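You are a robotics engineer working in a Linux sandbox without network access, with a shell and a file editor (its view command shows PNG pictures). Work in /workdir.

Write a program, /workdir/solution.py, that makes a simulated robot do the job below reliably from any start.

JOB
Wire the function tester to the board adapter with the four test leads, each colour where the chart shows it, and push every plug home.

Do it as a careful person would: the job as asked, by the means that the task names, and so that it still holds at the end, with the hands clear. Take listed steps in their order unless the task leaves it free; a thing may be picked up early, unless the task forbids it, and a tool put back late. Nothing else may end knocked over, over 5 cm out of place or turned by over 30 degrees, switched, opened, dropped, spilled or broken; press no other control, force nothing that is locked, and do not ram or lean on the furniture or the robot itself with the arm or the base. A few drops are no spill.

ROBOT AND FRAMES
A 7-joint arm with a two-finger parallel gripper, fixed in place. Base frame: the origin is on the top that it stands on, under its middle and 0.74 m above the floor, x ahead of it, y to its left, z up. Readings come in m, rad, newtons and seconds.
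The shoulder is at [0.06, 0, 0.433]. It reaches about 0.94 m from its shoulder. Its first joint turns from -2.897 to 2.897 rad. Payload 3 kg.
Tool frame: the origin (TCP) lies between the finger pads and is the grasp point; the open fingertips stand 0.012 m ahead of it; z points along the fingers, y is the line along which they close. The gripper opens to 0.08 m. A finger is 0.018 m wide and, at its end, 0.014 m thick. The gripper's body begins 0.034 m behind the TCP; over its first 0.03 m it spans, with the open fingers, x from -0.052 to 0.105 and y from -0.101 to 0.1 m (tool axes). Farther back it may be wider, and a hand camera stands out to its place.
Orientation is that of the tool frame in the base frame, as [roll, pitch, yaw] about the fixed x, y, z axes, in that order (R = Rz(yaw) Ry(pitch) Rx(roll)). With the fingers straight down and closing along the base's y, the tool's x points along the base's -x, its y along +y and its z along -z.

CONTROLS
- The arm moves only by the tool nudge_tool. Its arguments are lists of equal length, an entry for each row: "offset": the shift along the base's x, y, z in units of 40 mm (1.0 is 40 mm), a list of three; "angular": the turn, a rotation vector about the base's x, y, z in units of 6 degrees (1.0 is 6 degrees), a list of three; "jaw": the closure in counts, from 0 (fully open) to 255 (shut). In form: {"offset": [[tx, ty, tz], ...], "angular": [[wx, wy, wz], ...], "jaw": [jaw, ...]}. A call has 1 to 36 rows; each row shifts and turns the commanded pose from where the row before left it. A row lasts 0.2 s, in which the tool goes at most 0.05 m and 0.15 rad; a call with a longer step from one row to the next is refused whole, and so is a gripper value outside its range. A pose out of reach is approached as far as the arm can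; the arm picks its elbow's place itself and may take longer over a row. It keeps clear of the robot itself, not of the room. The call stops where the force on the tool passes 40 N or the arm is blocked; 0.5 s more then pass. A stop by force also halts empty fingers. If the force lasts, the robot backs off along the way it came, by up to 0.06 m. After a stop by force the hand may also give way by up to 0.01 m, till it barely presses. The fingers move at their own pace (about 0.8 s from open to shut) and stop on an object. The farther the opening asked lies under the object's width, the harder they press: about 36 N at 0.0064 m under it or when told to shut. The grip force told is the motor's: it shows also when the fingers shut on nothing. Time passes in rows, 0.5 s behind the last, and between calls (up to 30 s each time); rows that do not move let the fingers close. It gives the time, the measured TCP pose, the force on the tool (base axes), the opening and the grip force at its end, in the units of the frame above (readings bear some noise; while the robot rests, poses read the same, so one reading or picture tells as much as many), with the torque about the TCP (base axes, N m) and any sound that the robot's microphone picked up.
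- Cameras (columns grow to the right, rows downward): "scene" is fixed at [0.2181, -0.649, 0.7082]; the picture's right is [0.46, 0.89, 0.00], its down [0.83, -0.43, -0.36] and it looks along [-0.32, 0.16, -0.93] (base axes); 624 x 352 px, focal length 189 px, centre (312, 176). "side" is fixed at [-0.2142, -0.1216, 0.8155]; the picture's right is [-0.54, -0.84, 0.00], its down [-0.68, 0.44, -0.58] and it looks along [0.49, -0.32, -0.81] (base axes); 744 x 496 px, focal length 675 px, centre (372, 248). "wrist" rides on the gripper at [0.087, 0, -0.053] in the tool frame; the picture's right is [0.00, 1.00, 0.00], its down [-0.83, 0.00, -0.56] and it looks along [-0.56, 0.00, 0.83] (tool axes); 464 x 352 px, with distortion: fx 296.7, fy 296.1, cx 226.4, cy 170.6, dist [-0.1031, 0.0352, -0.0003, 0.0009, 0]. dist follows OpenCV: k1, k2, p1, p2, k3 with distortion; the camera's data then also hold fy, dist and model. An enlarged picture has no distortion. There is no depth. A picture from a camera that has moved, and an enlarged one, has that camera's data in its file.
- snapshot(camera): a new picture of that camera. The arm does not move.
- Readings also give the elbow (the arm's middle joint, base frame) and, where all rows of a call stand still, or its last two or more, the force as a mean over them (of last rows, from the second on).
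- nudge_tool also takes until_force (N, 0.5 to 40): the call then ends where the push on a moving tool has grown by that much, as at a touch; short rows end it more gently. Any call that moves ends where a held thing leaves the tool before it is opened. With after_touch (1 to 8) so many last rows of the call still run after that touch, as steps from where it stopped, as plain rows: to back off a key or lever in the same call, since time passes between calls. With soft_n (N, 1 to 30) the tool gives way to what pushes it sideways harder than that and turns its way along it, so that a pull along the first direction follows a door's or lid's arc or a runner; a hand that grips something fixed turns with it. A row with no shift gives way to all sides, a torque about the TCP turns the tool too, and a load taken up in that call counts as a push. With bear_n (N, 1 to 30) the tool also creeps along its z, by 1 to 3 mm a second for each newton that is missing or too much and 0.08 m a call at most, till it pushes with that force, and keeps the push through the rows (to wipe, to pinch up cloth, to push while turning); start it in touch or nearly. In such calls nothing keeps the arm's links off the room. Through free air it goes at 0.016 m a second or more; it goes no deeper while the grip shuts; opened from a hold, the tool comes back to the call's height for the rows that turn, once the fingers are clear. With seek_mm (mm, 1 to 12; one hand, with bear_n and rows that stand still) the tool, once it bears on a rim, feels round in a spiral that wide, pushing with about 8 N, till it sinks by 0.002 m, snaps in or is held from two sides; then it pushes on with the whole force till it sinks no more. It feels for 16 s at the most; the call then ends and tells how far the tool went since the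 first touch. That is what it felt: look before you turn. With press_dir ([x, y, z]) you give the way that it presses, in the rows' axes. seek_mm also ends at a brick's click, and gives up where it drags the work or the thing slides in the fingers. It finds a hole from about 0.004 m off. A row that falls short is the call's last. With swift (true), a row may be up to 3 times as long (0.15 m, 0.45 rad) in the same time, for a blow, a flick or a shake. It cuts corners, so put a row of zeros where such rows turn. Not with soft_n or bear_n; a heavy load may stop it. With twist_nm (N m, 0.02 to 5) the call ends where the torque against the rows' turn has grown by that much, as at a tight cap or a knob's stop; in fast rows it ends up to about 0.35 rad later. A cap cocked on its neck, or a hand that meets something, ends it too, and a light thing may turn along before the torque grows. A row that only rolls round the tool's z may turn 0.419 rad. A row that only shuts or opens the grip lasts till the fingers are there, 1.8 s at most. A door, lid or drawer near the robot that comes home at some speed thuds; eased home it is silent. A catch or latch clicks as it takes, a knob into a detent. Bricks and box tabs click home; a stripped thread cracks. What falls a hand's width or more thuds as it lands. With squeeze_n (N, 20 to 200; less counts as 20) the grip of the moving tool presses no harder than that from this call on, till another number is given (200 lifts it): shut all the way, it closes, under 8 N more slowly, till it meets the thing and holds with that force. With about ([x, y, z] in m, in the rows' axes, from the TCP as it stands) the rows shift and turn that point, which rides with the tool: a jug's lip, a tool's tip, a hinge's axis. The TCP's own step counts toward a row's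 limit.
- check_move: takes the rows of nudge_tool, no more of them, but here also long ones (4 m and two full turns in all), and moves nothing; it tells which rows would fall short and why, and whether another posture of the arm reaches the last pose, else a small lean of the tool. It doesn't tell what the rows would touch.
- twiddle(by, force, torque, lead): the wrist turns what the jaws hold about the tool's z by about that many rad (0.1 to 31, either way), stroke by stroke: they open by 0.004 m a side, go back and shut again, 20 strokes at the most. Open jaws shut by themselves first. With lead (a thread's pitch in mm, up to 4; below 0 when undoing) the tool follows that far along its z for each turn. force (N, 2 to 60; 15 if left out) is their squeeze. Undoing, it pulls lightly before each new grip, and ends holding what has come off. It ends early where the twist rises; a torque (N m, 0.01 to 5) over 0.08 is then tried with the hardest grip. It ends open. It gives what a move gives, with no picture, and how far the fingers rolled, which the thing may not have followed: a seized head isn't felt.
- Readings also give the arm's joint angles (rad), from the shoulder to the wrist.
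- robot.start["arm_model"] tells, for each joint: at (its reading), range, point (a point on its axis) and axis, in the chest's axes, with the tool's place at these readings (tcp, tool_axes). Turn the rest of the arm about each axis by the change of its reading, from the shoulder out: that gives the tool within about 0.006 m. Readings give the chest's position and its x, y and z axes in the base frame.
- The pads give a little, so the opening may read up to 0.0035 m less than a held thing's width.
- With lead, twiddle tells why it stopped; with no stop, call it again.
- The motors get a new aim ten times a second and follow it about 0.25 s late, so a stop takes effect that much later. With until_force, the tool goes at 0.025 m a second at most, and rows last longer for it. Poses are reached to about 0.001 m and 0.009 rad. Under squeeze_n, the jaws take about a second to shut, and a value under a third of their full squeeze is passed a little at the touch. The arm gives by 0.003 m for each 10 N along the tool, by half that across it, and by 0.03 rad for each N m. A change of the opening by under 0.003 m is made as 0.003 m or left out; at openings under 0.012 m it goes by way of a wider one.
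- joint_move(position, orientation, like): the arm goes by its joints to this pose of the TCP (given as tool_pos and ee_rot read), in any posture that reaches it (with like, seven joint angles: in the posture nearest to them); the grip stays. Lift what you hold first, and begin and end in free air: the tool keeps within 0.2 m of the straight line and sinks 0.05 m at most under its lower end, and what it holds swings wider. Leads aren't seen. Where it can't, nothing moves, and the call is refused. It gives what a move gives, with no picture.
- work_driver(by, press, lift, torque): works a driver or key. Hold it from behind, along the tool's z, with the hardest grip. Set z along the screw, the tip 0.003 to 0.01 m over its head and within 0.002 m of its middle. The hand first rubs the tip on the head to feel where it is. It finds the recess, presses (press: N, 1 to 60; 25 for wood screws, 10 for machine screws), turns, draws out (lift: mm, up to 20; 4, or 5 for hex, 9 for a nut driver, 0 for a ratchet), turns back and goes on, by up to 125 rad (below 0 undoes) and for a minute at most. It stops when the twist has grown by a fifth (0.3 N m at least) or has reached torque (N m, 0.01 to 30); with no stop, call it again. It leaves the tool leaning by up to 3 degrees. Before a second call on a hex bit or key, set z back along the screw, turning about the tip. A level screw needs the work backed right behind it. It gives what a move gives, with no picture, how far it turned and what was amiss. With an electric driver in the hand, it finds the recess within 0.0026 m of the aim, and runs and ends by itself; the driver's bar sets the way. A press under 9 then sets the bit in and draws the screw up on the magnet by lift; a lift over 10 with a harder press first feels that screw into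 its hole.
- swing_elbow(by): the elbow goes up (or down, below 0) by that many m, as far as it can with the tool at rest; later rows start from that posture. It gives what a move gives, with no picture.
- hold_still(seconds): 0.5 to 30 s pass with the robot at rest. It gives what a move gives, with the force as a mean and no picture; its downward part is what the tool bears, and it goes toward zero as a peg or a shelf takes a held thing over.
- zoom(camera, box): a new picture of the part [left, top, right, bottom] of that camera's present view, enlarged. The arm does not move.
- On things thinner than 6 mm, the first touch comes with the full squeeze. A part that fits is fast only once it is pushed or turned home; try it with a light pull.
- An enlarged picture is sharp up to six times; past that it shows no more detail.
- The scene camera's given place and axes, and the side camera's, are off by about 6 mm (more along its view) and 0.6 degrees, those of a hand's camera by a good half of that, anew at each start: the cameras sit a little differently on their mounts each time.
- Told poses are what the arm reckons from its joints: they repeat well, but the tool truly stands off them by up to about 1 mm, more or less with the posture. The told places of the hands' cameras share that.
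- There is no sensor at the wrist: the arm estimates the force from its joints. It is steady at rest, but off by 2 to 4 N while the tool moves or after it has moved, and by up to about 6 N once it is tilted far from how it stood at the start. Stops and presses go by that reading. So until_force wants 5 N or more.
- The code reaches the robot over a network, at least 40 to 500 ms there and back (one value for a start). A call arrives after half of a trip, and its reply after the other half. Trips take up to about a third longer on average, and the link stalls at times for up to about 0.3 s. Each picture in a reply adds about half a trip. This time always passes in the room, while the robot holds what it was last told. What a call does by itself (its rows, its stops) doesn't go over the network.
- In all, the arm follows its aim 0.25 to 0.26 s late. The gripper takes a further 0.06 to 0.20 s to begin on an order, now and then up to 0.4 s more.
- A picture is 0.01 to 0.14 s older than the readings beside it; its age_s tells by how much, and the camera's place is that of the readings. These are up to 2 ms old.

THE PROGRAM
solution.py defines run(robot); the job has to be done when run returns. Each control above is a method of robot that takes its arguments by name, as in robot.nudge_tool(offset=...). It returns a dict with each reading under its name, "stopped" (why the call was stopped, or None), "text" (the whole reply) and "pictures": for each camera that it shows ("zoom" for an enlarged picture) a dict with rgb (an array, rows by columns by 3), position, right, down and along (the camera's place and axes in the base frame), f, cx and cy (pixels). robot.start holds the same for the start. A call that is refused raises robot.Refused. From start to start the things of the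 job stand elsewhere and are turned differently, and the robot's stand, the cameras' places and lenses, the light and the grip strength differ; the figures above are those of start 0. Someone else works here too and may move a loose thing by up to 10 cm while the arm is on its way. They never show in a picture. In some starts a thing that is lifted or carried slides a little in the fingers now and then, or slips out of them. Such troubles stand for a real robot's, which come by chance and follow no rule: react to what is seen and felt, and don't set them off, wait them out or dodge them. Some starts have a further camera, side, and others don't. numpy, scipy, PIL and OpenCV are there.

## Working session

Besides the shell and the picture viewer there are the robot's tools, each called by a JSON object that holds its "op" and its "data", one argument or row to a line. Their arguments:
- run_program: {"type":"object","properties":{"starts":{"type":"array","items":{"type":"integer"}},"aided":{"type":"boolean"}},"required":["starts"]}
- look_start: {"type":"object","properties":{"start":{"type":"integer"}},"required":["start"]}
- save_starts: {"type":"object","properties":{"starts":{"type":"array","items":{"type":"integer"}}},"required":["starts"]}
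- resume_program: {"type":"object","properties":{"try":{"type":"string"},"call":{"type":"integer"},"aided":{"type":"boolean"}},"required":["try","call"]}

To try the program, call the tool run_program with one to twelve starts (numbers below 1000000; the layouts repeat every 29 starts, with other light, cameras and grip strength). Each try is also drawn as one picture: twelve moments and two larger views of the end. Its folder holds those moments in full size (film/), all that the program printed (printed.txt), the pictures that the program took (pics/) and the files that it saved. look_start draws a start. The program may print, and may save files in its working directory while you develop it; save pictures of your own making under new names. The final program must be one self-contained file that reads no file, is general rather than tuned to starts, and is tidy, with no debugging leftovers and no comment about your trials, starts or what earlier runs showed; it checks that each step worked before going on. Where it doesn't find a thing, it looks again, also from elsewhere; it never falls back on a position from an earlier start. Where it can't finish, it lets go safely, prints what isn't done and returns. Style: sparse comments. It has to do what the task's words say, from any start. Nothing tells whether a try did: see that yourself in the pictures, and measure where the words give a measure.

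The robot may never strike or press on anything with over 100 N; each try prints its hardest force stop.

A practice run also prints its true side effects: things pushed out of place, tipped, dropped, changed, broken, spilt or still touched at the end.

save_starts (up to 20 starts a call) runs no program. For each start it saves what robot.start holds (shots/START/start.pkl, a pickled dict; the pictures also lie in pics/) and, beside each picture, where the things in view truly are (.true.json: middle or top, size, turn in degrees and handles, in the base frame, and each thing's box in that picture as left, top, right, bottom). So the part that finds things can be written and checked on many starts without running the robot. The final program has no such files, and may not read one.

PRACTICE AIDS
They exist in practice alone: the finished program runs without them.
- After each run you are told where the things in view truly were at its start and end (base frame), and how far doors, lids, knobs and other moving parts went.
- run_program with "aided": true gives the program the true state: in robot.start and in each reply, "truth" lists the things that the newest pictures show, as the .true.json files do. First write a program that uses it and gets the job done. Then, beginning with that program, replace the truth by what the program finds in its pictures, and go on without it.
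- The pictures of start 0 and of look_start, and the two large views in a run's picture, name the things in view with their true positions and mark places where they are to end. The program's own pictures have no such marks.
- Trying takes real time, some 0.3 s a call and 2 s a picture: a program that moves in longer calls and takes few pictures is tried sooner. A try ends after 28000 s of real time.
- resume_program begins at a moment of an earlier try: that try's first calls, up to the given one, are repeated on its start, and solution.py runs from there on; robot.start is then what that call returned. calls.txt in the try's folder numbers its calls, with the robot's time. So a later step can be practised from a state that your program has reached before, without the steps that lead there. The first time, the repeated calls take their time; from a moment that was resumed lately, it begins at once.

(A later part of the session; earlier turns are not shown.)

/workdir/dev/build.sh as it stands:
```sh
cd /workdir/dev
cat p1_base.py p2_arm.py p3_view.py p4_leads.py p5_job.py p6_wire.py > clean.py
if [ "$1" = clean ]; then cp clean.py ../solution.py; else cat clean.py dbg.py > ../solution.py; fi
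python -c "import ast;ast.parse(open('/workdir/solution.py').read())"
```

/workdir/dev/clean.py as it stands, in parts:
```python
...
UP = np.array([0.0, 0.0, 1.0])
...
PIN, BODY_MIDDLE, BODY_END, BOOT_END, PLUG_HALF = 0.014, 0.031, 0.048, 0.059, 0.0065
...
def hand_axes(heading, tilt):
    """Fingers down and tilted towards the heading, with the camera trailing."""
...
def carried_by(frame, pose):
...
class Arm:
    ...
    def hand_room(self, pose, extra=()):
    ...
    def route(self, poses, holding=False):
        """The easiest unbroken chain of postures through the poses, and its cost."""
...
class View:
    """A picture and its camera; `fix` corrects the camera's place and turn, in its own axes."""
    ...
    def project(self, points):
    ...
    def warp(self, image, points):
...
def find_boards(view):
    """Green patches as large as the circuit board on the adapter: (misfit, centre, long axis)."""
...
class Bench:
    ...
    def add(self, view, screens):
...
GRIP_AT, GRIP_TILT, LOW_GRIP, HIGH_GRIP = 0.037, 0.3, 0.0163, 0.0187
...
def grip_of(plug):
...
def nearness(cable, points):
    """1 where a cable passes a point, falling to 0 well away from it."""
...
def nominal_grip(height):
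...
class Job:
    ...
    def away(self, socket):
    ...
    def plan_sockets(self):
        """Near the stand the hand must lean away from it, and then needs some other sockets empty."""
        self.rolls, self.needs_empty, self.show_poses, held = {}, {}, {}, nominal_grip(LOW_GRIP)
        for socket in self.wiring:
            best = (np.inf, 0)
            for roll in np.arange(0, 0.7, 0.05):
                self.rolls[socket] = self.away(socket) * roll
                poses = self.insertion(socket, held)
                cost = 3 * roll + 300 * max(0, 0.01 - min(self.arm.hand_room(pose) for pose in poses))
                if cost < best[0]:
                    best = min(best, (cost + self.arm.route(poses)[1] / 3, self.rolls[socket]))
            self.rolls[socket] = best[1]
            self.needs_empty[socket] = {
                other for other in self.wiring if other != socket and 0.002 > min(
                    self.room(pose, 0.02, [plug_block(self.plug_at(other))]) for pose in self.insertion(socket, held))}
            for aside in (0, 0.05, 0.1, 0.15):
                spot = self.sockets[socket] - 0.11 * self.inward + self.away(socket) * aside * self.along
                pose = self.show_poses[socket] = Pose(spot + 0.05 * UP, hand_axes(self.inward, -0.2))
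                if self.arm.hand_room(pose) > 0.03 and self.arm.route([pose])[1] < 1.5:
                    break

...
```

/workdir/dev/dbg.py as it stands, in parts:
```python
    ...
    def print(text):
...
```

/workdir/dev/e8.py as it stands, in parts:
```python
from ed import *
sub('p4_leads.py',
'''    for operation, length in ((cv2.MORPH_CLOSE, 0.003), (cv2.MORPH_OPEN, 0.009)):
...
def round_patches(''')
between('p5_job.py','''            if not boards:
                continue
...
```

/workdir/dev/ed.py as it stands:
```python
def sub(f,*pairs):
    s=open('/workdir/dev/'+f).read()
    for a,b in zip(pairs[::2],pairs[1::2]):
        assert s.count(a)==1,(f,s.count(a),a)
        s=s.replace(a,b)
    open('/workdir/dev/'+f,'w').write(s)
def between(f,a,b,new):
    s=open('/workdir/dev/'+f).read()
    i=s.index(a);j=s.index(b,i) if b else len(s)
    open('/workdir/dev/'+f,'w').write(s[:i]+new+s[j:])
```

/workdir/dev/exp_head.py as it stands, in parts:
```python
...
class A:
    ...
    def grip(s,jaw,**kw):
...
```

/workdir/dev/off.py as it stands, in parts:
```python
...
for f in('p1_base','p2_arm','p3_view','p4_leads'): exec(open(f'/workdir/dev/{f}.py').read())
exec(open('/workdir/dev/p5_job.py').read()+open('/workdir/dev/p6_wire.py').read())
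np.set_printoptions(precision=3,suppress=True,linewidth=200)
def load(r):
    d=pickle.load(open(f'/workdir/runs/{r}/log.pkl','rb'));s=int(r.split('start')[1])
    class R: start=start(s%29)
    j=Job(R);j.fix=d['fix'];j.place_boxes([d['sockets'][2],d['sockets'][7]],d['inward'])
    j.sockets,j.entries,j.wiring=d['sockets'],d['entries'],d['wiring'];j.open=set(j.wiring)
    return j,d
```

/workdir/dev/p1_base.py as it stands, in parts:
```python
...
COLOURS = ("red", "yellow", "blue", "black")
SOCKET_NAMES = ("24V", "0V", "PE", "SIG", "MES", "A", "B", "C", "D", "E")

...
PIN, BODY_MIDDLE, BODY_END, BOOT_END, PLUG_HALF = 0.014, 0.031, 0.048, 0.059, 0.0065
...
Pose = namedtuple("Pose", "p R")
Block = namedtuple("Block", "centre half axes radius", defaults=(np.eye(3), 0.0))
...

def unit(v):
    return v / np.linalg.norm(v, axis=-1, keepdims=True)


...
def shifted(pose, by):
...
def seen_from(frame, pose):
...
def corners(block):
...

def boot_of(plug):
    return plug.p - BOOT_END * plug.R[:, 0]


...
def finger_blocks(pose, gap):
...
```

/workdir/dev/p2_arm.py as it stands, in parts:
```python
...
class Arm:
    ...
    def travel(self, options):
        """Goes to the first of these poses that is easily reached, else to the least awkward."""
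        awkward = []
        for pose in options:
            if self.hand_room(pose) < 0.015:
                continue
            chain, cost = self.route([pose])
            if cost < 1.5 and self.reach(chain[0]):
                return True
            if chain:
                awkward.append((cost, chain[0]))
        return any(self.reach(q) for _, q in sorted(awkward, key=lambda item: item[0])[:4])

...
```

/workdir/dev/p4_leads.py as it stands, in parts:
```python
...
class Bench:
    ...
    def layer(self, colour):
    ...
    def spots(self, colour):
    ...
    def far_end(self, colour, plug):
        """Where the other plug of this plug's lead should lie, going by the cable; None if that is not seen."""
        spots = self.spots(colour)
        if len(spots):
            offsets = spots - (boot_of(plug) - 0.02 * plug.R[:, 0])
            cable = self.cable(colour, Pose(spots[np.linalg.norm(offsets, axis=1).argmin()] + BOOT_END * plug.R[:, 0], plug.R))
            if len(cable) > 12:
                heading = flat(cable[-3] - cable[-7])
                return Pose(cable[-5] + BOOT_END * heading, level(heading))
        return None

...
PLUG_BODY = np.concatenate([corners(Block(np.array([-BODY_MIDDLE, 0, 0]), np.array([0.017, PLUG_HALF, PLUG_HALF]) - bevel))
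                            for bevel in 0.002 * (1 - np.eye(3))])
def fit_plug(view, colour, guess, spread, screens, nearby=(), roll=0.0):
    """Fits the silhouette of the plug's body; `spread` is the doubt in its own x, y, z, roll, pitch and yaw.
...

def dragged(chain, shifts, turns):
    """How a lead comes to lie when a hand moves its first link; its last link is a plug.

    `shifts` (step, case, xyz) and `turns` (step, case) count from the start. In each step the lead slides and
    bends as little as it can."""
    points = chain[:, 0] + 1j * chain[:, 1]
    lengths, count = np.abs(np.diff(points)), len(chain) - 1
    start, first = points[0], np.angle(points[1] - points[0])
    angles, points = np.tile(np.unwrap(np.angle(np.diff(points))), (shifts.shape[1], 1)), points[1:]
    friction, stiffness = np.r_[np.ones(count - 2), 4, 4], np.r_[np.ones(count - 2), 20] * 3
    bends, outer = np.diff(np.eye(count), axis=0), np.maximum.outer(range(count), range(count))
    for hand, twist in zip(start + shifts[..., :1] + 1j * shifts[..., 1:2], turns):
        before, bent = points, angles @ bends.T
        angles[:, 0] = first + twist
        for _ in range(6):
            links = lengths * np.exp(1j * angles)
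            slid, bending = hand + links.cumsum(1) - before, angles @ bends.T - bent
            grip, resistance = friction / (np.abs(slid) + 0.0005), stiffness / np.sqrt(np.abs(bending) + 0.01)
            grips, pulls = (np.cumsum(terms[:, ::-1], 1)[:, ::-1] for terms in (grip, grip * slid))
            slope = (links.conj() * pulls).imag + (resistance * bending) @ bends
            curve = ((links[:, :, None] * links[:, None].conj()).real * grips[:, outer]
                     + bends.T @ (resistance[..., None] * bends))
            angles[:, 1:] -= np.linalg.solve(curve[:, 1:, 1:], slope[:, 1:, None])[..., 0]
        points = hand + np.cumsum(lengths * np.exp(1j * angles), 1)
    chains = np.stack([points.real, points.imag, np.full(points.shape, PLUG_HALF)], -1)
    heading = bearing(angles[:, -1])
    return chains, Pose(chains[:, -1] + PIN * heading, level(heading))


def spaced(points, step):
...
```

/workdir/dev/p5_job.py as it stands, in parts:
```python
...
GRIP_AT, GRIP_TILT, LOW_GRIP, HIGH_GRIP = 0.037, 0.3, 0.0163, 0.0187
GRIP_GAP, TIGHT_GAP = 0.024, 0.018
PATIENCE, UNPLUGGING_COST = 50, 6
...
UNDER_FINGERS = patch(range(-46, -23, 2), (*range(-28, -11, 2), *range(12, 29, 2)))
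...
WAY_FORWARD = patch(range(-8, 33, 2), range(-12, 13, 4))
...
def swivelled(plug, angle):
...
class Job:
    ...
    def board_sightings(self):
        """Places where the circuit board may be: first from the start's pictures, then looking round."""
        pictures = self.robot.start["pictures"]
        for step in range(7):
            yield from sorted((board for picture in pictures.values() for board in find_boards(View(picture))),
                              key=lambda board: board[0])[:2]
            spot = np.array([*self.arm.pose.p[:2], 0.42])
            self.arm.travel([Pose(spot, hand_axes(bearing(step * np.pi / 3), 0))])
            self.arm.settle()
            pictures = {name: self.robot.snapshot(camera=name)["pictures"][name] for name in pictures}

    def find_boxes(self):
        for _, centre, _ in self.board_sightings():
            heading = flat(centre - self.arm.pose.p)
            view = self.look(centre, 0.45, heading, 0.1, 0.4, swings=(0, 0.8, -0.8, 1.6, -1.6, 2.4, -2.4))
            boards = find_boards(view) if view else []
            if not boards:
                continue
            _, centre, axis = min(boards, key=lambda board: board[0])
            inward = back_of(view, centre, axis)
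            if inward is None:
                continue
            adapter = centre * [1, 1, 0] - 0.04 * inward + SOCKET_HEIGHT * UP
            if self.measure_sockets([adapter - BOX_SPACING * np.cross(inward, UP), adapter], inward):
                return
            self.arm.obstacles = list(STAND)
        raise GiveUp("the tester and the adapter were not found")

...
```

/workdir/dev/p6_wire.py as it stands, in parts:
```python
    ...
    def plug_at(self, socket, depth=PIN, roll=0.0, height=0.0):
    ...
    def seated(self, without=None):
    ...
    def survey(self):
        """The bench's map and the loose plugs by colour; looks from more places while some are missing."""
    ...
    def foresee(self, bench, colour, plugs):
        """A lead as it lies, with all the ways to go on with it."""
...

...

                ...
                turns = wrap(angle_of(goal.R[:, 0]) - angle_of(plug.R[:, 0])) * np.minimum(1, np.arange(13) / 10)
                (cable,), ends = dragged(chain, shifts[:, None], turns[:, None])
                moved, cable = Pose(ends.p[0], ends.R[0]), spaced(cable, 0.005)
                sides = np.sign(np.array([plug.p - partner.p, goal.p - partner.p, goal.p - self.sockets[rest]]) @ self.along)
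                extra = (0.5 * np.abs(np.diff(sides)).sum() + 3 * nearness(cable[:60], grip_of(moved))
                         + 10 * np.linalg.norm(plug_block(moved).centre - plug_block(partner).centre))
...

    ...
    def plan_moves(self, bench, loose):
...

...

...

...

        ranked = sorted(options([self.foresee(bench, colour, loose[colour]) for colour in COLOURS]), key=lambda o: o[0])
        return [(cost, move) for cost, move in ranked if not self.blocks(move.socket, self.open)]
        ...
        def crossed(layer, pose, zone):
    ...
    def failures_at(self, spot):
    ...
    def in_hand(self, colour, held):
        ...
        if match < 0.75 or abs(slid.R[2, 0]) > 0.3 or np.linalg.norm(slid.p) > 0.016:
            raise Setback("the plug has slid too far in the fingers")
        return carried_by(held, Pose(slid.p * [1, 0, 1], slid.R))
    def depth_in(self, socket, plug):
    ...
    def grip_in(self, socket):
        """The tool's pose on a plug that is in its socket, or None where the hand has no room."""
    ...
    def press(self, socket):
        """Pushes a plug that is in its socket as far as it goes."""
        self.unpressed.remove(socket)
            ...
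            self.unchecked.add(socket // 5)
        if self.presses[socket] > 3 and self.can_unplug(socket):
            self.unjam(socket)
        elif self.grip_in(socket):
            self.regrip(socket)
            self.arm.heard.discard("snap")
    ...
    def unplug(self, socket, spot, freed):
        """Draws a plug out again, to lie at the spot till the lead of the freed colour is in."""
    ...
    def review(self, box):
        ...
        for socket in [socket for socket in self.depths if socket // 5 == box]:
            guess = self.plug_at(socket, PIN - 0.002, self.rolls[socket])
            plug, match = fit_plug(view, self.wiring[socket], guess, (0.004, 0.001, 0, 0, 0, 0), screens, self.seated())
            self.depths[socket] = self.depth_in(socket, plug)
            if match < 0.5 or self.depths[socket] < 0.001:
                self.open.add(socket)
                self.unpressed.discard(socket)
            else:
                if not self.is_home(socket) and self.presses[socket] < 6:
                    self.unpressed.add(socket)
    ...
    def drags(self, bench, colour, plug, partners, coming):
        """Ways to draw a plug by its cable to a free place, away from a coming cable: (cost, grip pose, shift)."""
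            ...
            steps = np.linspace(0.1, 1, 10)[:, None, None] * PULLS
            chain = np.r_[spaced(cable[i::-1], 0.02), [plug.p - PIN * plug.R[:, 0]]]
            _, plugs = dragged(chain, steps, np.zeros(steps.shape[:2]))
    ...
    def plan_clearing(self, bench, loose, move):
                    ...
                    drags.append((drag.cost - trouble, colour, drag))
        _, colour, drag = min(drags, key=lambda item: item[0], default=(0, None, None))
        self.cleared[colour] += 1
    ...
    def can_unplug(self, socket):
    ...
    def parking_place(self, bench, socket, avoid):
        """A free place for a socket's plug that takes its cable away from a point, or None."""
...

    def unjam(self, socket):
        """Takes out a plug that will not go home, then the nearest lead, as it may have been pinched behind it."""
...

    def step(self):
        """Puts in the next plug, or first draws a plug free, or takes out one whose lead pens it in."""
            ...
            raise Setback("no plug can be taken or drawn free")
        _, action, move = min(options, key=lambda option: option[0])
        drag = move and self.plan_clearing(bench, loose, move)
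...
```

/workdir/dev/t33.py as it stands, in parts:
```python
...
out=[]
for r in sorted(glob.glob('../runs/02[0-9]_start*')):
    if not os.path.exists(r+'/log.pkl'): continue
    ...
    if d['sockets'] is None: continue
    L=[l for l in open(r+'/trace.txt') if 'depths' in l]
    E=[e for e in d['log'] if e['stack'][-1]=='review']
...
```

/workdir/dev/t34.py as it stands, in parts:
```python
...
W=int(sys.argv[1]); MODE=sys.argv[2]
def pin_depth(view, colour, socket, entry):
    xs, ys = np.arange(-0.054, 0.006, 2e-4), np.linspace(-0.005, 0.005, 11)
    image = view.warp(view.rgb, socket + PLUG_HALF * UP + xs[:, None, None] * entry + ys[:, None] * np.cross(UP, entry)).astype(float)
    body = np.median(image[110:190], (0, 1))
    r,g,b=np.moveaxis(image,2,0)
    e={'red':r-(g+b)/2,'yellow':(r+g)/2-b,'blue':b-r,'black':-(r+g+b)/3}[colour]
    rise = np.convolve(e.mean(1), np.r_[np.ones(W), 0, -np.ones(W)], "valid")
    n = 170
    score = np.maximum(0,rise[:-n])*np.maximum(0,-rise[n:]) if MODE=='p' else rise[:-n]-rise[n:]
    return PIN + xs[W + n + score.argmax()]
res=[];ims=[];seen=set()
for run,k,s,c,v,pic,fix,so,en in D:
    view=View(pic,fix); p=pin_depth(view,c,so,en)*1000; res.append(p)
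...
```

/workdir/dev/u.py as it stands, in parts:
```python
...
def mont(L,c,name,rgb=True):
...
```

View /workdir/v/a.png

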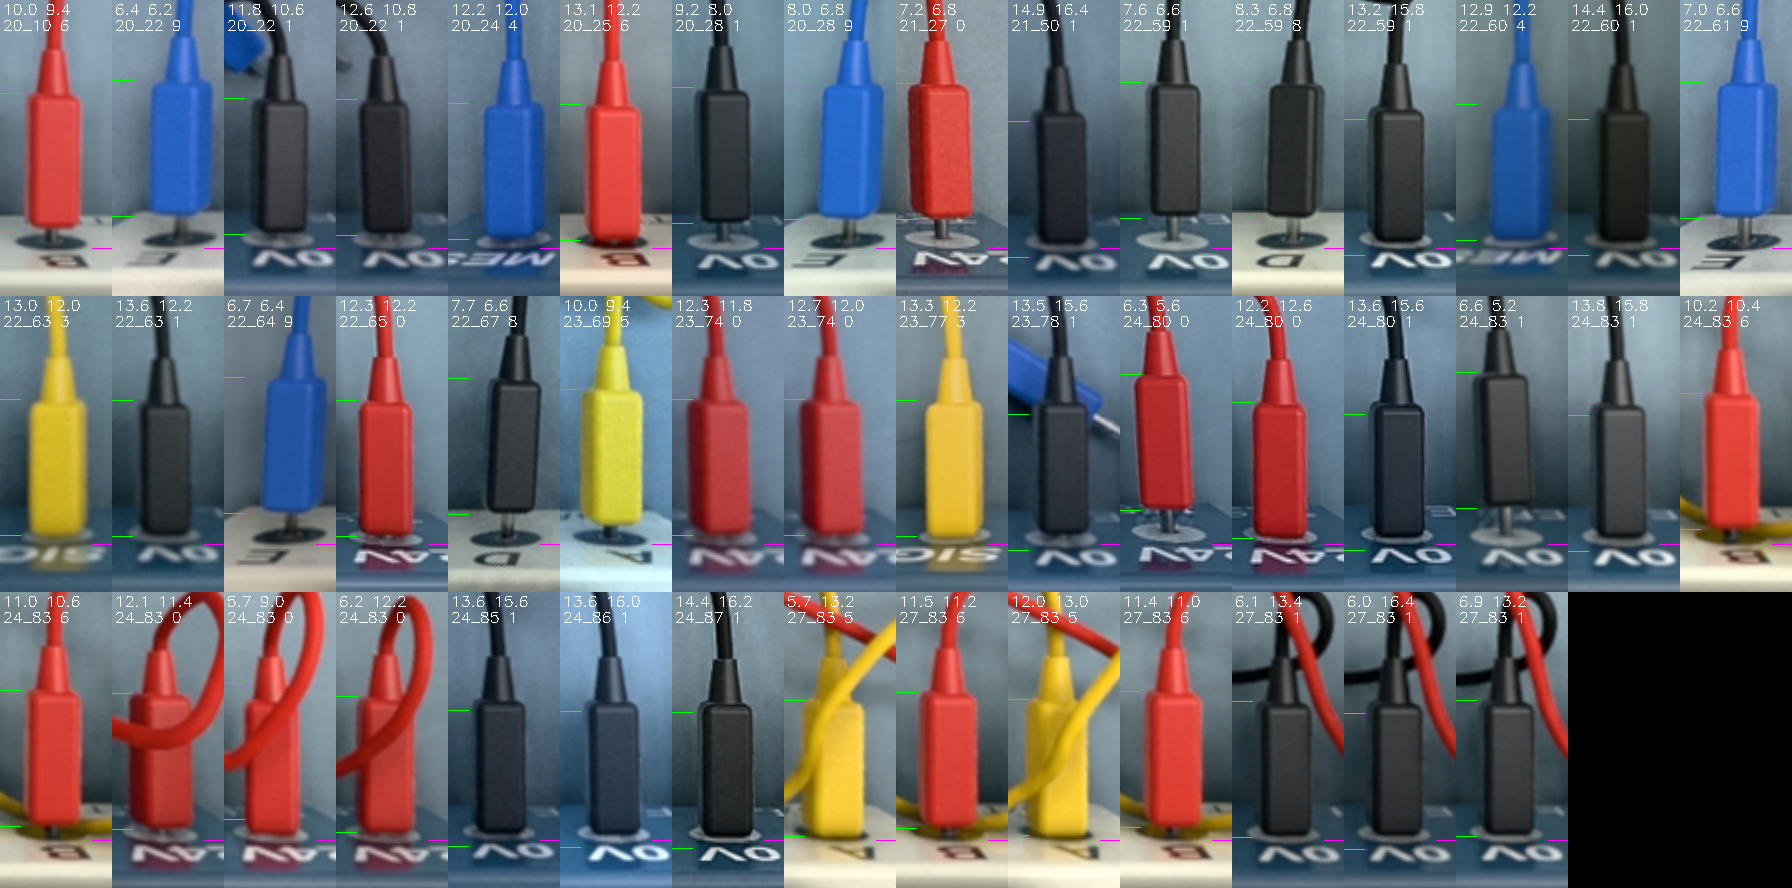

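```bash
cd /workdir/dev; cat > t35.py <<'E'
exec(open('/workdir/dev/off.py').read())
D=pickle.load(open('rev.pkl','rb'))
TINTS = dict(red=(2, -1, -1), yellow=(1, 1, -2), blue=(-1, 0, 1), black=(-1, -1, -1))
def pin_depth(view, colour, socket, entry,W,n,z,Y):
    xs, ys = np.arange(-0.054, 0.005, 2e-4), np.linspace(-Y, Y, 11)
    strip = socket + z * UP + xs[:, None, None] * entry + ys[:, None] * np.cross(UP, entry)
    profile = view.warp(view.rgb, strip).mean(1) @ TINTS[colour]
    rise = np.convolve(profile, np.r_[np.ones(W), 0, -np.ones(W)], "valid")
    return PIN + xs[W + n + np.argmax(np.maximum(0, rise[:-n]) * -rise[n:])]
V=[View(x[5],x[6]) for x in D]
old=np.array([x[4] for x in D])
bad=np.array([(x[0].endswith('t83') and x[2]==6 and x[4]<12) or (x[0]=='020_start22' and x[2]==1) for x in D])
loop=np.array([x[0].endswith('t83') and x[4]<12.3 for x in D])&~bad
ok=(old>12.1)&~bad&~loop
for W,n,z,Y in product((6,8,10),(170,175),(.0035,),(.005,.006)):
    r=np.array([pin_depth(v,x[3],x[7],x[8],W,n,z,Y) for v,x in zip(V,D)])*1000
    print(W,n,z,Y,np.percentile(r[ok],[0,.3,2,50,98,100]).round(1),'bad',r[bad].min().round(1),r[bad].max().round(1),'loop',r[loop].round(1))
E
python t35.py
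```

```text
6 170 0.0035 0.005 [12.  12.5 12.8 13.8 14.4 16.6] bad 10.8 11.6 loop [ 5.6 11.8 13.4 12.8 13.6 13.6 13.8 13.8 13.8 13.6 13.6]
6 170 0.0035 0.006 [11.8 12.4 12.8 13.8 14.4 16.6] bad 10.8 11.6 loop [ 5.6 11.8 13.2 12.6 13.6 13.4 13.6 13.8 13.8 13.6 13.6]
6 175 0.0035 0.005 [12.4 13.  13.2 14.2 15.  17.4] bad 11.4 12.2 loop [ 6.4 12.2 13.8 12.8 14.2 14.  14.2 14.2 14.2 14.  14. ]
6 175 0.0035 0.006 [12.8 13.  13.2 14.2 15.  17.6] bad 11.4 12.2 loop [ 6.4 12.2 13.8 13.  14.  13.8 14.  14.  17.6 13.8 17.6]
8 170 0.0035 0.005 [12.  12.4 12.8 13.6 14.4 16.8] bad 10.8 11.6 loop [ 5.4 11.8 13.4 12.6 13.6 13.4 13.6 13.6 13.6 13.4 13.4]
8 170 0.0035 0.006 [11.8 12.4 12.8 13.6 14.4 16.8] bad 10.8 11.6 loop [ 5.6 11.8 13.2 12.6 13.6 13.4 13.6 13.6 13.6 13.4 13.4]
8 175 0.0035 0.005 [12.4 12.8 13.2 14.2 15.  16.8] bad 11.4 12.2 loop [ 6.2 12.2 13.8 12.8 14.  14.  14.2 14.  14.  13.8 13.8]
8 175 0.0035 0.006 [12.2 12.8 13.2 14.  15.  16.8] bad 11.4 12.0 loop [ 6.2 12.2 13.8 13.  14.  13.8 14.  14.  14.  13.8 13.8]
10 170 0.0035 0.005 [12.  12.4 12.8 13.6 14.4 16.8] bad 10.8 11.6 loop [ 5.4 11.6 13.2 12.6 13.6 13.4 13.6 13.4 13.4 13.2 13.2]
10 170 0.0035 0.006 [11.8 12.3 12.7 13.6 14.4 16.8] bad 10.8 11.6 loop [ 5.4 11.6 13.2 12.6 13.6 13.4 13.4 13.4 13.4 13.2 13.2]
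10 175 0.0035 0.005 [12.2 12.8 13.2 14.  15.  15.4] bad 11.2 12.0 loop [ 6.  12.2 13.8 12.8 14.  14.  14.2 13.8 13.8 13.8 13.8]
10 175 0.0035 0.006 [12.2 12.8 13.2 14.  15.  15.4] bad 11.2 12.0 loop [ 6.  12.2 13.8 12.8 14.  13.8 14.  13.8 13.8 13.6 13.6]
```

```bash
cd /workdir/dev; python - <<'E'
from ed import *
sub('p4_leads.py','''def dragged(chain''','''def pin_depth(view, colour, socket, entry):
    """How deep a plug's pin is in a socket, going by the edges at both ends of the plug's body."""
    step, reach = 2e-4, 8
    xs, ys = np.arange(-0.054, 0.005, step), np.linspace(-0.005, 0.005, 11)
    strip = socket + 0.0035 * UP + xs[:, None, None] * entry + ys[:, None] * np.cross(UP, entry)
    profile = view.warp(view.rgb, strip).mean(1) @ TINTS[colour]
    rise = np.convolve(profile, np.sign(np.arange(reach, -reach - 1, -1)), "valid")
    length = round((BODY_END - PIN) / step)
    return PIN + xs[reach + length + np.argmax(np.maximum(0, rise[:-length]) * -rise[length:])]


def dragged(chain''')
sub('p1_base.py','''SOCKET_NAMES =''','''TINTS = {"red": (2, -1, -1), "yellow": (1, 1, -2), "blue": (-1, 0, 1), "black": (-1, -1, -1)}
SOCKET_NAMES =''')
sub('p6_wire.py','''            guess = self.plug_at(socket, PIN - 0.002, self.rolls[socket])
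            plug, match = fit_plug(view, self.wiring[socket], guess, (0.004, 0.001, 0, 0, 0, 0), screens, self.seated())
            self.depths[socket] = self.depth_in(socket, plug)
            if match < 0.5 or self.depths[socket] < 0.001:
''','''            colour, guess = self.wiring[socket], self.plug_at(socket, PIN - 0.002, self.rolls[socket])
            plug, match = fit_plug(view, colour, guess, (0.004, 0.001, 0, 0, 0, 0), screens, self.seated())
            self.depths[socket] = pin_depth(view, colour, self.sockets[socket], self.entries[socket])
            if match < 0.5 or self.depth_in(socket, plug) < 0.001:
''','''        if self.presses[socket] > 3 and self.can_unplug(socket):
            self.unjam(socket)
        elif self.grip_in(socket):
''','''        jammed = self.presses[socket] > 2 and self.can_unplug(socket)
        spot = jammed and self.parking_place(self.survey()[0], socket, self.sockets[socket])
        if spot:
            self.unplug(socket, spot, self.wiring[socket])
        elif self.grip_in(socket):
''','''        """Pushes a plug that is in its socket as far as it goes."""''','''        """Pushes a plug as far as it goes; takes out one that stays short, as a cable may be pinched behind it."""''',
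"self.presses[socket] < 6","self.presses[socket] < 5")
between('p6_wire.py','    def unjam(','    def step(','')
E
cat > t36.py <<'E'
exec(open('/workdir/dev/off.py').read())
import glob
ims=[]
for r in sorted(glob.glob('../runs/02[0-9]_start*')):
    try: T=open(r+'/trace.txt').read().split('\n')
    except: continue
    hits=[i for i,l in enumerate(T) if 'slid too far' in l]
    if not hits: continue
    d=pickle.load(open(r+'/log.pkl','rb'))
    for i in hits:
        k=[int(l.split()[1]) for l in T[:i] if l.strip().startswith('pic ')][-1]
        e=d['log'][k]; v=View(e['picture'],e['fix']); c,g,sp=e['args'][:3]; g=Pose(*g)
        roll=e['args'][4] if len(e['args'])>4 else 0
        p,m=fit_plug(v,c,g,sp,finger_blocks(Pose(*e['tool']),e['gap']),roll=roll); s=seen_from(g,p)
        im=v.rgb.copy(); cv2.polylines(im,[cv2.convexHull(np.round(v.project(p.p+PLUG_BODY@p.R.T)).astype(np.int32))],True,(0,255,0),1)
        im=cv2.resize(im,None,fx=.62,fy=.62,interpolation=cv2.INTER_AREA)
        cv2.putText(im,f'{r[9:]} m{m:.2f} g{e["gap"]*1e3:.1f}',(2,14),0,.45,(255,255,255),1);cv2.putText(im,f'pitch {s.R[2,0]:.2f} {np.round(s.p*1e3,0)}',(2,30),0,.45,(255,255,255),1)
        ims.append(im)
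print(len(ims));mont(ims[:30],6,'/workdir/v/a.png')
E
python t36.py
```

```text
13
```

View /workdir/v/a.png

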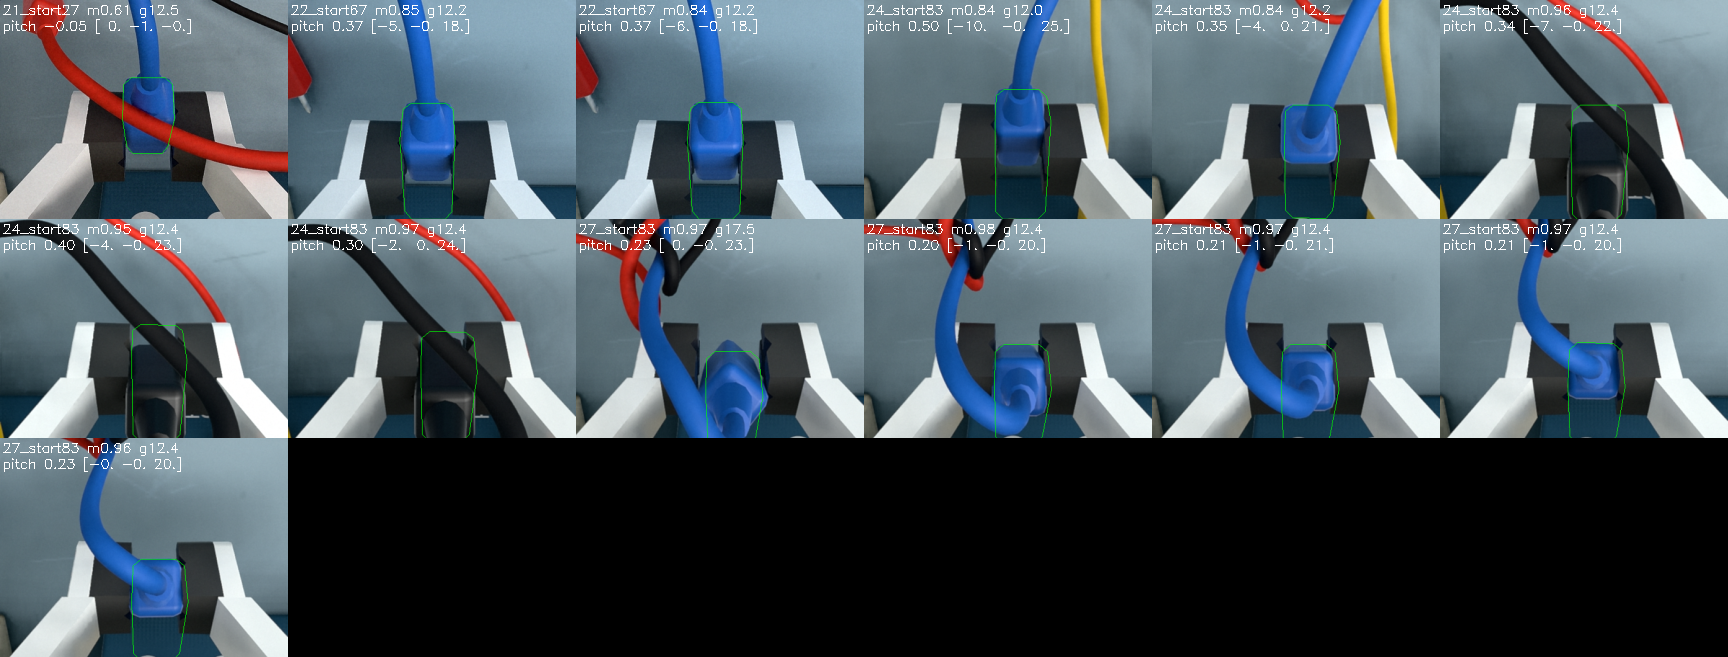

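```bash
cd /workdir/dev; cat > t37.py <<'E'
exec(open('/workdir/dev/h.py').read())
for run in ('024_start83','024_start85','024_start89','024_start82'):
    try: j,d=load(run)
    except Exception as e: continue
    for tilt,dist,h in ((-.2,.11,.05),(-.2,.13,.05),(-.2,.14,.05),(-.3,.11,.05),(-.3,.12,.05),(-.4,.11,.05),(-.2,.11,.03)):
        out=[]
        for s in (0,1,3,4,5,6,8,9):
            for aside in (0,.05,.1,.15):
                pose=Pose(j.sockets[s]-dist*j.inward+j.away(s)*aside*j.along+h*UP,hand_axes(j.inward,tilt))
                c=j.arm.route([pose])[1]
                if j.arm.hand_room(pose)>.03 and c<1.5: break
            out.append(f'{aside}:{c:.1f}')
        plug=carried_by(pose,nominal_grip(LOW_GRIP)); eye=pose.p+pose.R@j.mount.p
        pts=plug.p+PLUG_BODY@plug.R.T; ray=pts-eye; hit=eye+ray*(-eye[2]/ray[:,2])[:,None]
        base=j.sockets[s]*[1,1,0]; ang=lambda p: np.arctan2((p-eye)@j.inward,-(p-eye)[...,2])
        print(run,tilt,dist,h,'margin mm at plug %.1f'%((ang(base)-ang(pts).max())*np.linalg.norm(plug.p+.014*-plug.R[:,0]-eye)*1000),out)
E
python t37.py
```

```text
024_start83 -0.2 0.11 0.05 margin mm at plug 4.6 ['0:0.8', '0:0.5', '0:0.3', '0:0.2', '0:0.2', '0:0.2', '0:0.2', '0:0.2']
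024_start83 -0.2 0.13 0.05 margin mm at plug 11.0 ['0:0.7', '0:0.5', '0:0.3', '0:0.2', '0:0.2', '0:0.2', '0:0.2', '0:0.2']
024_start83 -0.2 0.14 0.05 margin mm at plug 13.9 ['0:0.7', '0:0.5', '0:0.2', '0:0.2', '0:0.2', '0:0.2', '0:0.2', '0:0.2']
024_start83 -0.3 0.11 0.05 margin mm at plug 12.0 ['0:0.8', '0:0.5', '0:0.3', '0:0.2', '0:0.2', '0:0.2', '0:0.2', '0:0.2']
024_start83 -0.3 0.12 0.05 margin mm at plug 15.4 ['0:0.8', '0:0.5', '0:0.3', '0:0.2', '0:0.2', '0:0.2', '0:0.2', '0:0.2']
024_start83 -0.4 0.11 0.05 margin mm at plug 19.3 ['0:0.8', '0:0.5', '0:0.3', '0:0.3', '0:0.2', '0:0.2', '0:0.2', '0:0.2']
024_start83 -0.2 0.11 0.03 margin mm at plug 13.1 ['0:0.7', '0:0.5', '0:0.3', '0:0.2', '0:0.2', '0:0.2', '0:0.2', '0:0.2']
024_start85 -0.2 0.11 0.05 margin mm at plug 4.5 ['0:0.4', '0:0.4', '0:0.3', '0:0.3', '0:0.3', '0:0.4', '0.05:0.5', '0.1:0.5']
024_start85 -0.2 0.13 0.05 margin mm at plug 10.9 ['0:0.4', '0:0.4', '0:0.3', '0:0.3', '0:0.3', '0:0.4', '0.05:0.5', '0.1:0.5']
024_start85 -0.2 0.14 0.05 margin mm at plug 13.8 ['0:0.4', '0:0.4', '0:0.3', '0:0.3', '0:0.3', '0:0.4', '0.05:0.5', '0.05:0.7']
024_start85 -0.3 0.11 0.05 margin mm at plug 11.8 ['0:0.4', '0:0.3', '0:0.3', '0:0.3', '0:0.3', '0:0.4', '0.05:0.5', '0.1:0.5']
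024_start85 -0.3 0.12 0.05 margin mm at plug 15.3 ['0:0.4', '0:0.3', '0:0.3', '0:0.3', '0:0.3', '0:0.4', '0.05:0.5', '0.1:0.5']
024_start85 -0.4 0.11 0.05 margin mm at plug 19.2 ['0:0.3', '0:0.3', '0:0.3', '0:0.3', '0:0.3', '0:0.4', '0.05:0.6', '0.1:0.5']
024_start85 -0.2 0.11 0.03 margin mm at plug 12.9 ['0:0.4', '0:0.4', '0:0.3', '0:0.3', '0:0.4', '0:0.5', '0.05:0.5', '0.1:0.5']
024_start82 -0.2 0.11 0.05 margin mm at plug 4.5 ['0:0.8', '0:0.5', '0:0.3', '0:0.3', '0:0.3', '0:0.3', '0:0.3', '0:0.4']
024_start82 -0.2 0.13 0.05 margin mm at plug 10.9 ['0:0.8', '0:0.6', '0:0.3', '0:0.3', '0:0.3', '0:0.3', '0:0.3', '0:0.4']
024_start82 -0.2 0.14 0.05 margin mm at plug 13.8 ['0:0.7', '0:0.5', '0:0.3', '0:0.3', '0:0.3', '0:0.3', '0:0.3', '0:0.4']
024_start82 -0.3 0.11 0.05 margin mm at plug 11.8 ['0:0.8', '0:0.5', '0:0.3', '0:0.3', '0:0.3', '0:0.3', '0:0.3', '0:0.3']
024_start82 -0.3 0.12 0.05 margin mm at plug 15.3 ['0:0.8', '0:0.5', '0:0.3', '0:0.3', '0:0.3', '0:0.3', '0:0.3', '0:0.3']
024_start82 -0.4 0.11 0.05 margin mm at plug 19.2 ['0:0.8', '0:0.5', '0:0.3', '0:0.3', '0:0.3', '0:0.3', '0:0.3', '0:0.3']
024_start82 -0.2 0.11 0.03 margin mm at plug 13.0 ['0:0.8', '0:0.6', '0:0.3', '0:0.3', '0:0.3', '0:0.3', '0:0.3', '0:0.4']
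```

```bash
cd /workdir/dev; python - <<'E'
from ed import *
sub('p5_job.py','self.sockets[socket] - 0.11 * self.inward','self.sockets[socket] - 0.13 * self.inward','hand_axes(self.inward, -0.2))','hand_axes(self.inward, -0.25))')
E
sh resume.sh 83 024_start83
```

```text
Traceback (most recent call last):
  File "<stdin>", line 2, in <module>
  File "/workdir/dev/ed.py", line 4, in sub
    assert s.count(a)==1,(f,s.count(a),a)
           ^^^^^^^^^^^^^
AssertionError: ('p5_job.py', 0, 'self.sockets[socket] - 0.11 * self.inward')
```

{"op": "resume_program", "data": {
  "try": "024_start83",
  "call": 1144
}}

```text
start 83: the program ran to its end; ended at 2088 s after 200 calls; force stops 0; side effects: none; picture: runs/028_start83/film.png
truly, at the start (base frame, m): red test lead middle [0.132, -0.484, 0.003]; red test plug middle [0.22, -0.367, 0.007], turned -59.0 degrees; red test plug middle [0.284, -0.457, 0.007], turned -60.0 degrees; black test lead middle [0.129, -0.369, 0.005]; black test plug middle [0.173, -0.243, 0.007], turned -26.0 degrees; black test plug middle [0.271, -0.292, 0.007], turned -29.0 degrees; yellow test lead middle [0.339, -0.654, 0.003]; yellow test plug middle [0.463, -0.57, 0.007], turned -77.0 degrees; yellow test plug middle [0.487, -0.677, 0.007], turned -77.0 degrees; blue test lead middle [0.181, -0.384, 0.003]; blue test plug middle [0.236, -0.244, 0.007], turned -43.0 degrees; blue test plug middle [0.317, -0.319, 0.007], turned -43.0 degrees
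truly, at the end (base frame, m): red test lead middle [0.281, -0.308, 0.036]; red test plug middle [0.222, -0.181, 0.036], turned 133.0 degrees; red test plug middle [0.442, -0.4, 0.036], turned -153.0 degrees; black test lead middle [0.318, -0.358, 0.015]; black test plug middle [0.251, -0.209, 0.036], turned -25.0 degrees; black test plug middle [0.498, -0.456, 0.036], turned -45.0 degrees; yellow test lead middle [0.3, -0.43, 0.015]; yellow test plug middle [0.307, -0.266, 0.036], turned -45.0 degrees; yellow test plug middle [0.413, -0.372, 0.036], turned -45.0 degrees; blue test lead middle [0.333, -0.458, 0.013]; blue test plug middle [0.335, -0.294, 0.036], turned -45.0 degrees; blue test plug middle [0.526, -0.485, 0.036], turned -45.0 degrees; wiring chart middle [0.508, -0.123, 0.133], turned -45.0 degrees
Done: all plugs are home.
END open set() time 2087.3 calls 197 setbacks 1 drags 100
```

```bash
cd /workdir/dev; python - <<'E'
from ed import *
sub('p6_wire.py','self.sockets[socket] - 0.11 * self.inward','self.sockets[socket] - 0.13 * self.inward','hand_axes(self.inward, -0.2))','hand_axes(self.inward, -0.25))')
E
sh build.sh; awk 'length>120{print FILENAME":"FNR": "$0}' p?_*.py; python -m pyflakes clean.py 2>&1 | head; python - <<'E'
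import ast,re,collections
s=open('/workdir/dev/clean.py').read(); t=ast.parse(s)
names=set()
for n in ast.walk(t):
    if isinstance(n,(ast.FunctionDef,ast.ClassDef)): names.add(n.name)
    if isinstance(n,ast.Name) and isinstance(n.ctx,ast.Store): names.add(n.id)
    if isinstance(n,ast.alias): names.add(n.asname or n.name)
    if isinstance(n,ast.arg): names.add(n.arg)
    if isinstance(n,ast.Attribute) and isinstance(n.ctx,ast.Store): names.add(n.attr)
print([n for n in names if len(re.findall(r'\b'+n+r'\b',s))<2])
E
```

```text
p4_leads.py:104:         return np.max([self.layer(other) * (0.65 if other == "black" else 1) for other in COLOURS if other != colour], 0)
p4_leads.py:152:             cable = self.cable(colour, Pose(spots[np.linalg.norm(offsets, axis=1).argmin()] + BOOT_END * plug.R[:, 0], plug.R))
p4_leads.py:165: PLUG_BODY = np.concatenate([corners(Block(np.array([-BODY_MIDDLE, 0, 0]), np.array([0.017, PLUG_HALF, PLUG_HALF]) - bevel))
p6_wire.py:121:                 chain = np.r_[[grip], spaced(np.r_[halves[a], halves[b][::-1]], 0.025), [partner.p - PIN * partner.R[:, 0]]]
p6_wire.py:122:                 shifts = np.r_[np.linspace(grip, home - 0.09 * self.inward, 11), [home - 0.045 * self.inward, home]] - grip
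p6_wire.py:126:                 sides = np.sign(np.array([plug.p - partner.p, goal.p - partner.p, goal.p - self.sockets[rest]]) @ self.along)
p6_wire.py:173:         penned = behind and (before or crossed(others, plug, WAY_FORWARD) or (self.origin - plug.p) @ self.inward < 0.05)
p6_wire.py:176:                  *product([LOW_GRIP], [0], [GRIP_GAP], landings), *product([HIGH_GRIP], [0], [TIGHT_GAP], [0, *landings])]
p6_wire.py:181:             in_the_way = (crossed(bench.tall if height == HIGH_GRIP else bench.anything, swivelled(axis, skew), UNDER_FINGERS)
p6_wire.py:462:                 grip = Pose(cable[i] * [1, 1, 0] + (0.0132 + 0.007 * abs(tilt)) * UP - 0.01 * axes[:, 2] * [1, 1, 0], axes)
p6_wire.py:464:                 for k in np.flatnonzero(allowed & (cost < 10) & (np.min(rooms, 0) > 0.003) & (not self.failures_at(grip.p))):
p6_wire.py:469:         for cost, grip, shift in sorted(self.drags(bench, colour, plug, partners, coming), key=lambda option: option[0]):
python3.13: No module named pyflakes
[]
```

```bash
cd /workdir/dev; python - <<'E'
from ed import *
sub('p4_leads.py',
'''        return np.max([self.layer(other) * (0.65 if other == "black" else 1) for other in COLOURS if other != colour], 0)
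''','''        weights = [0 if other == colour else 0.65 if other == "black" else 1 for other in COLOURS]
        return np.max([weight * self.layer(other) for weight, other in zip(weights, COLOURS)], 0)
''',
'''            offsets = spots - (boot_of(plug) - 0.02 * plug.R[:, 0])
            cable = self.cable(colour, Pose(spots[np.linalg.norm(offsets, axis=1).argmin()] + BOOT_END * plug.R[:, 0], plug.R))
''','''            start = spots[np.linalg.norm(spots - boot_of(plug) + 0.02 * plug.R[:, 0], axis=1).argmin()]
            cable = self.cable(colour, shifted(plug, start - boot_of(plug)))
''',
'''PLUG_BODY = np.concatenate([corners(Block(np.array([-BODY_MIDDLE, 0, 0]), np.array([0.017, PLUG_HALF, PLUG_HALF]) - bevel))
''','''PLUG_BODY = np.concatenate([corners(Block((-BODY_MIDDLE, 0, 0), (BODY_END - BODY_MIDDLE, PLUG_HALF, PLUG_HALF) - bevel))
''')
sub('p6_wire.py',
'''                chain = np.r_[[grip], spaced(np.r_[halves[a], halves[b][::-1]], 0.025), [partner.p - PIN * partner.R[:, 0]]]
                shifts = np.r_[np.linspace(grip, home - 0.09 * self.inward, 11), [home - 0.045 * self.inward, home]] - grip
''','''                chain = np.r_[[grip], spaced(np.r_[halves[a], halves[b][::-1]], 0.025), [front_of(partner)]]
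                path = np.r_[np.linspace(grip, home - 0.09 * self.inward, 11), [home - 0.045 * self.inward, home]]
''',
"dragged(chain, shifts[:, None], turns[:, None])","dragged(chain, (path - grip)[:, None], turns[:, None])",
'''                sides = np.sign(np.array([plug.p - partner.p, goal.p - partner.p, goal.p - self.sockets[rest]]) @ self.along)
''','''                spans = np.array([plug.p - partner.p, goal.p - partner.p, goal.p - self.sockets[rest]])
''',"np.diff(sides)","np.diff(np.sign(spans @ self.along))",
'''        penned = behind and (before or crossed(others, plug, WAY_FORWARD) or (self.origin - plug.p) @ self.inward < 0.05)
''','''        at_box = (self.origin - plug.p) @ self.inward < 0.05
        penned = behind and (before or at_box or crossed(others, plug, WAY_FORWARD))
''',
'''                 *product([LOW_GRIP], [0], [GRIP_GAP], landings), *product([HIGH_GRIP], [0], [TIGHT_GAP], [0, *landings])]
''','''                 *product([LOW_GRIP], [0], [GRIP_GAP], landings),
                 *product([HIGH_GRIP], [0], [TIGHT_GAP], [0, *landings])]
''',
'''            in_the_way = (crossed(bench.tall if height == HIGH_GRIP else bench.anything, swivelled(axis, skew), UNDER_FINGERS)
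''','''            obstacles = bench.tall if height == HIGH_GRIP else bench.anything
            in_the_way = (crossed(obstacles, swivelled(axis, skew), UNDER_FINGERS)
''',
'''                grip = Pose(cable[i] * [1, 1, 0] + (0.0132 + 0.007 * abs(tilt)) * UP - 0.01 * axes[:, 2] * [1, 1, 0], axes)
''','''                grip = Pose((cable[i] - 0.01 * axes[:, 2]) * [1, 1, 0] + (CABLE_GRIP + 0.007 * abs(tilt)) * UP, axes)
                if self.failures_at(grip.p):
                    continue
''',
" & (np.min(rooms, 0) > 0.003) & (not self.failures_at(grip.p))):"," & (np.min(rooms, 0) > 0.003)):",
"sorted(self.drags(bench, colour, plug, partners, coming), key=lambda option: option[0])","sorted(self.drags(bench, colour, plug, partners, coming), key=by_cost)",
"np.r_[spaced(cable[i::-1], 0.02), [plug.p - PIN * plug.R[:, 0]]]","np.r_[spaced(cable[i::-1], 0.02), [front_of(plug)]]",
"for colour in COLOURS]), key=lambda o: o[0])","for colour in COLOURS]), key=by_cost)",
"min(drags, key=lambda item: item[0], default","min(drags, key=by_cost, default",
"min(options, key=lambda option: option[0])","min(options, key=by_cost)")
sub('p5_job.py',"GRIP_GAP, TIGHT_GAP = 0.024, 0.018","GRIP_GAP, TIGHT_GAP, CABLE_GRIP = 0.024, 0.018, 0.0132",
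"""            yield from sorted((board for picture in pictures.values() for board in find_boards(View(picture))),
                              key=lambda board: board[0])[:2]
""","""            boards = [board for picture in pictures.values() for board in find_boards(View(picture))]
            yield from sorted(boards, key=by_cost)[:2]
""","min(boards, key=lambda board: board[0])","min(boards, key=by_cost)")
sub('p2_arm.py',"sorted(awkward, key=lambda item: item[0])","sorted(awkward, key=by_cost)")
sub('p1_base.py','''def boot_of(plug):''','''def front_of(plug):
    return plug.p - PIN * plug.R[:, 0]


def boot_of(plug):''','''def unit(v):''','''def by_cost(option):
    return option[0]


def unit(v):''')
E
sh build.sh; awk 'length>120{print FILENAME":"FNR": "$0}' p?_*.py; cat t14.py | head -40
```

```text
p6_wire.py:127:                 extra = (0.5 * np.abs(np.diff(np.sign(spans @ self.along))).sum() + 3 * nearness(cable[:60], grip_of(moved))
exec(open('/workdir/dev/off.py').read())
def at_map(j,d,n,close=True):
    g=[e for e in d['log'] if e['stack'][-1:]==['survey'] and e['n']==n-1]
    j.open=set(g[0]['open']);j.depths={s:PIN for s in set(j.wiring)-j.open}
    if close: g+=[e for e in d['log'] if e['stack'][-1:]==['look_closely'] and e['n']==n]
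    b=Bench(j.origin,j.inward,{j.wiring[s] for s in set(j.wiring)-j.open})
    for e in g: b.add(View(e['picture'],e['fix']),[*STAND,*j.boxes,*j.seated(),*finger_blocks(Pose(*e['tool']),.08)])
    loose={c:b.plugs(c,len(j.open_for(c))) for c in COLOURS}
    for c,plugs in loose.items():
        if len(plugs)==len(j.open_for(c))-1: plugs+=filter(None,[b.far_end(c,(plugs+j.anchors(c))[0])])
    return b,loose
if __name__=='__main__' and len(sys.argv)>2:
  j,d=load(sys.argv[1]);j.plan_sockets()
  un=lambda p:np.round([(p-j.origin)@j.along,(p-j.origin)@j.inward],3).tolist()
  sd=lambda D:D and f'{D.cost:.1f} at {un(D.grip.p)} by {un(D.shift+j.origin)}'
  for n in map(int,sys.argv[2:]):
    b,loose=at_map(j,d,n);print('map',n,j.open)
    M=j.plan_moves(b,loose);seen=set();best=np.inf
    for C,m in M:
        if id(m.plug) in seen or C>best: continue
        seen.add(id(m.plug));c=j.wiring[m.socket];G=j.from_edge(m.plug.p)>0 and j.plan_grasp(b,c,m.plug)
        s=f'  {c} {un(m.plug.p)} ->{m.socket} cost {C:.2f} grasp {G and [round(float(x),4) for x in G if np.isscalar(x)]}'
        if G:
            best=min(best,C+G.risk);j.cleared=[];t=time.time();D=j.plan_clearing(b,loose,m);s+=f' CLEAR {j.cleared} {sd(D)} {time.time()-t:.0f}s'
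        if not G or G.risk:
            D=j.plan_drag(b,c,m.plug,but(loose[c],m.plug));s+=f' drag {sd(D)}'
            if D: best=min(best,C+.7*D.cost)
        print(s)
```

```bash
cd /workdir/dev; python - <<'E'
from ed import *
sub('p6_wire.py','''                extra = (0.5 * np.abs(np.diff(np.sign(spans @ self.along))).sum() + 3 * nearness(cable[:60], grip_of(moved))
''','''                swaps = np.count_nonzero(np.diff(np.sign(spans @ self.along)))
                extra = (swaps + 3 * nearness(cable[:60], grip_of(moved))
''')
sub('t14.py','j.cleared=[]','j.cleared=Counter()')
E
sh build.sh; python t14.py 024_start83 1 4 7
```

```text
map 1 {0, 1, 3, 4, 5, 6, 8, 9}
  black [-0.108, -0.03] ->8 cost 16.04 grasp [0.0, 0.024, 0.0, 0.0, 0.0] CLEAR Counter({'red': 1}) 1.0 at [0.006, -0.234] by [-0.029, 0.069] 2s
map 4 {0, 1, 3, 4, 5, 9}
  black [-0.209, -0.099] ->1 cost 16.23 grasp [0.2, 0.024, 0.0, 0.0, 0.0] CLEAR Counter({'blue': 1}) 1.5 at [-0.151, -0.138] by [-0.054, -0.129] 8s
map 7 {9, 3, 4, 5}
  blue [-0.05, -0.015] ->9 cost 6.91 grasp [0.0, 0.024, 0.0, -0.03, 0.0] CLEAR Counter({'yellow': 1}) 0.7 at [0.275, -0.255] by [-0.1, 0.0] 5s
```

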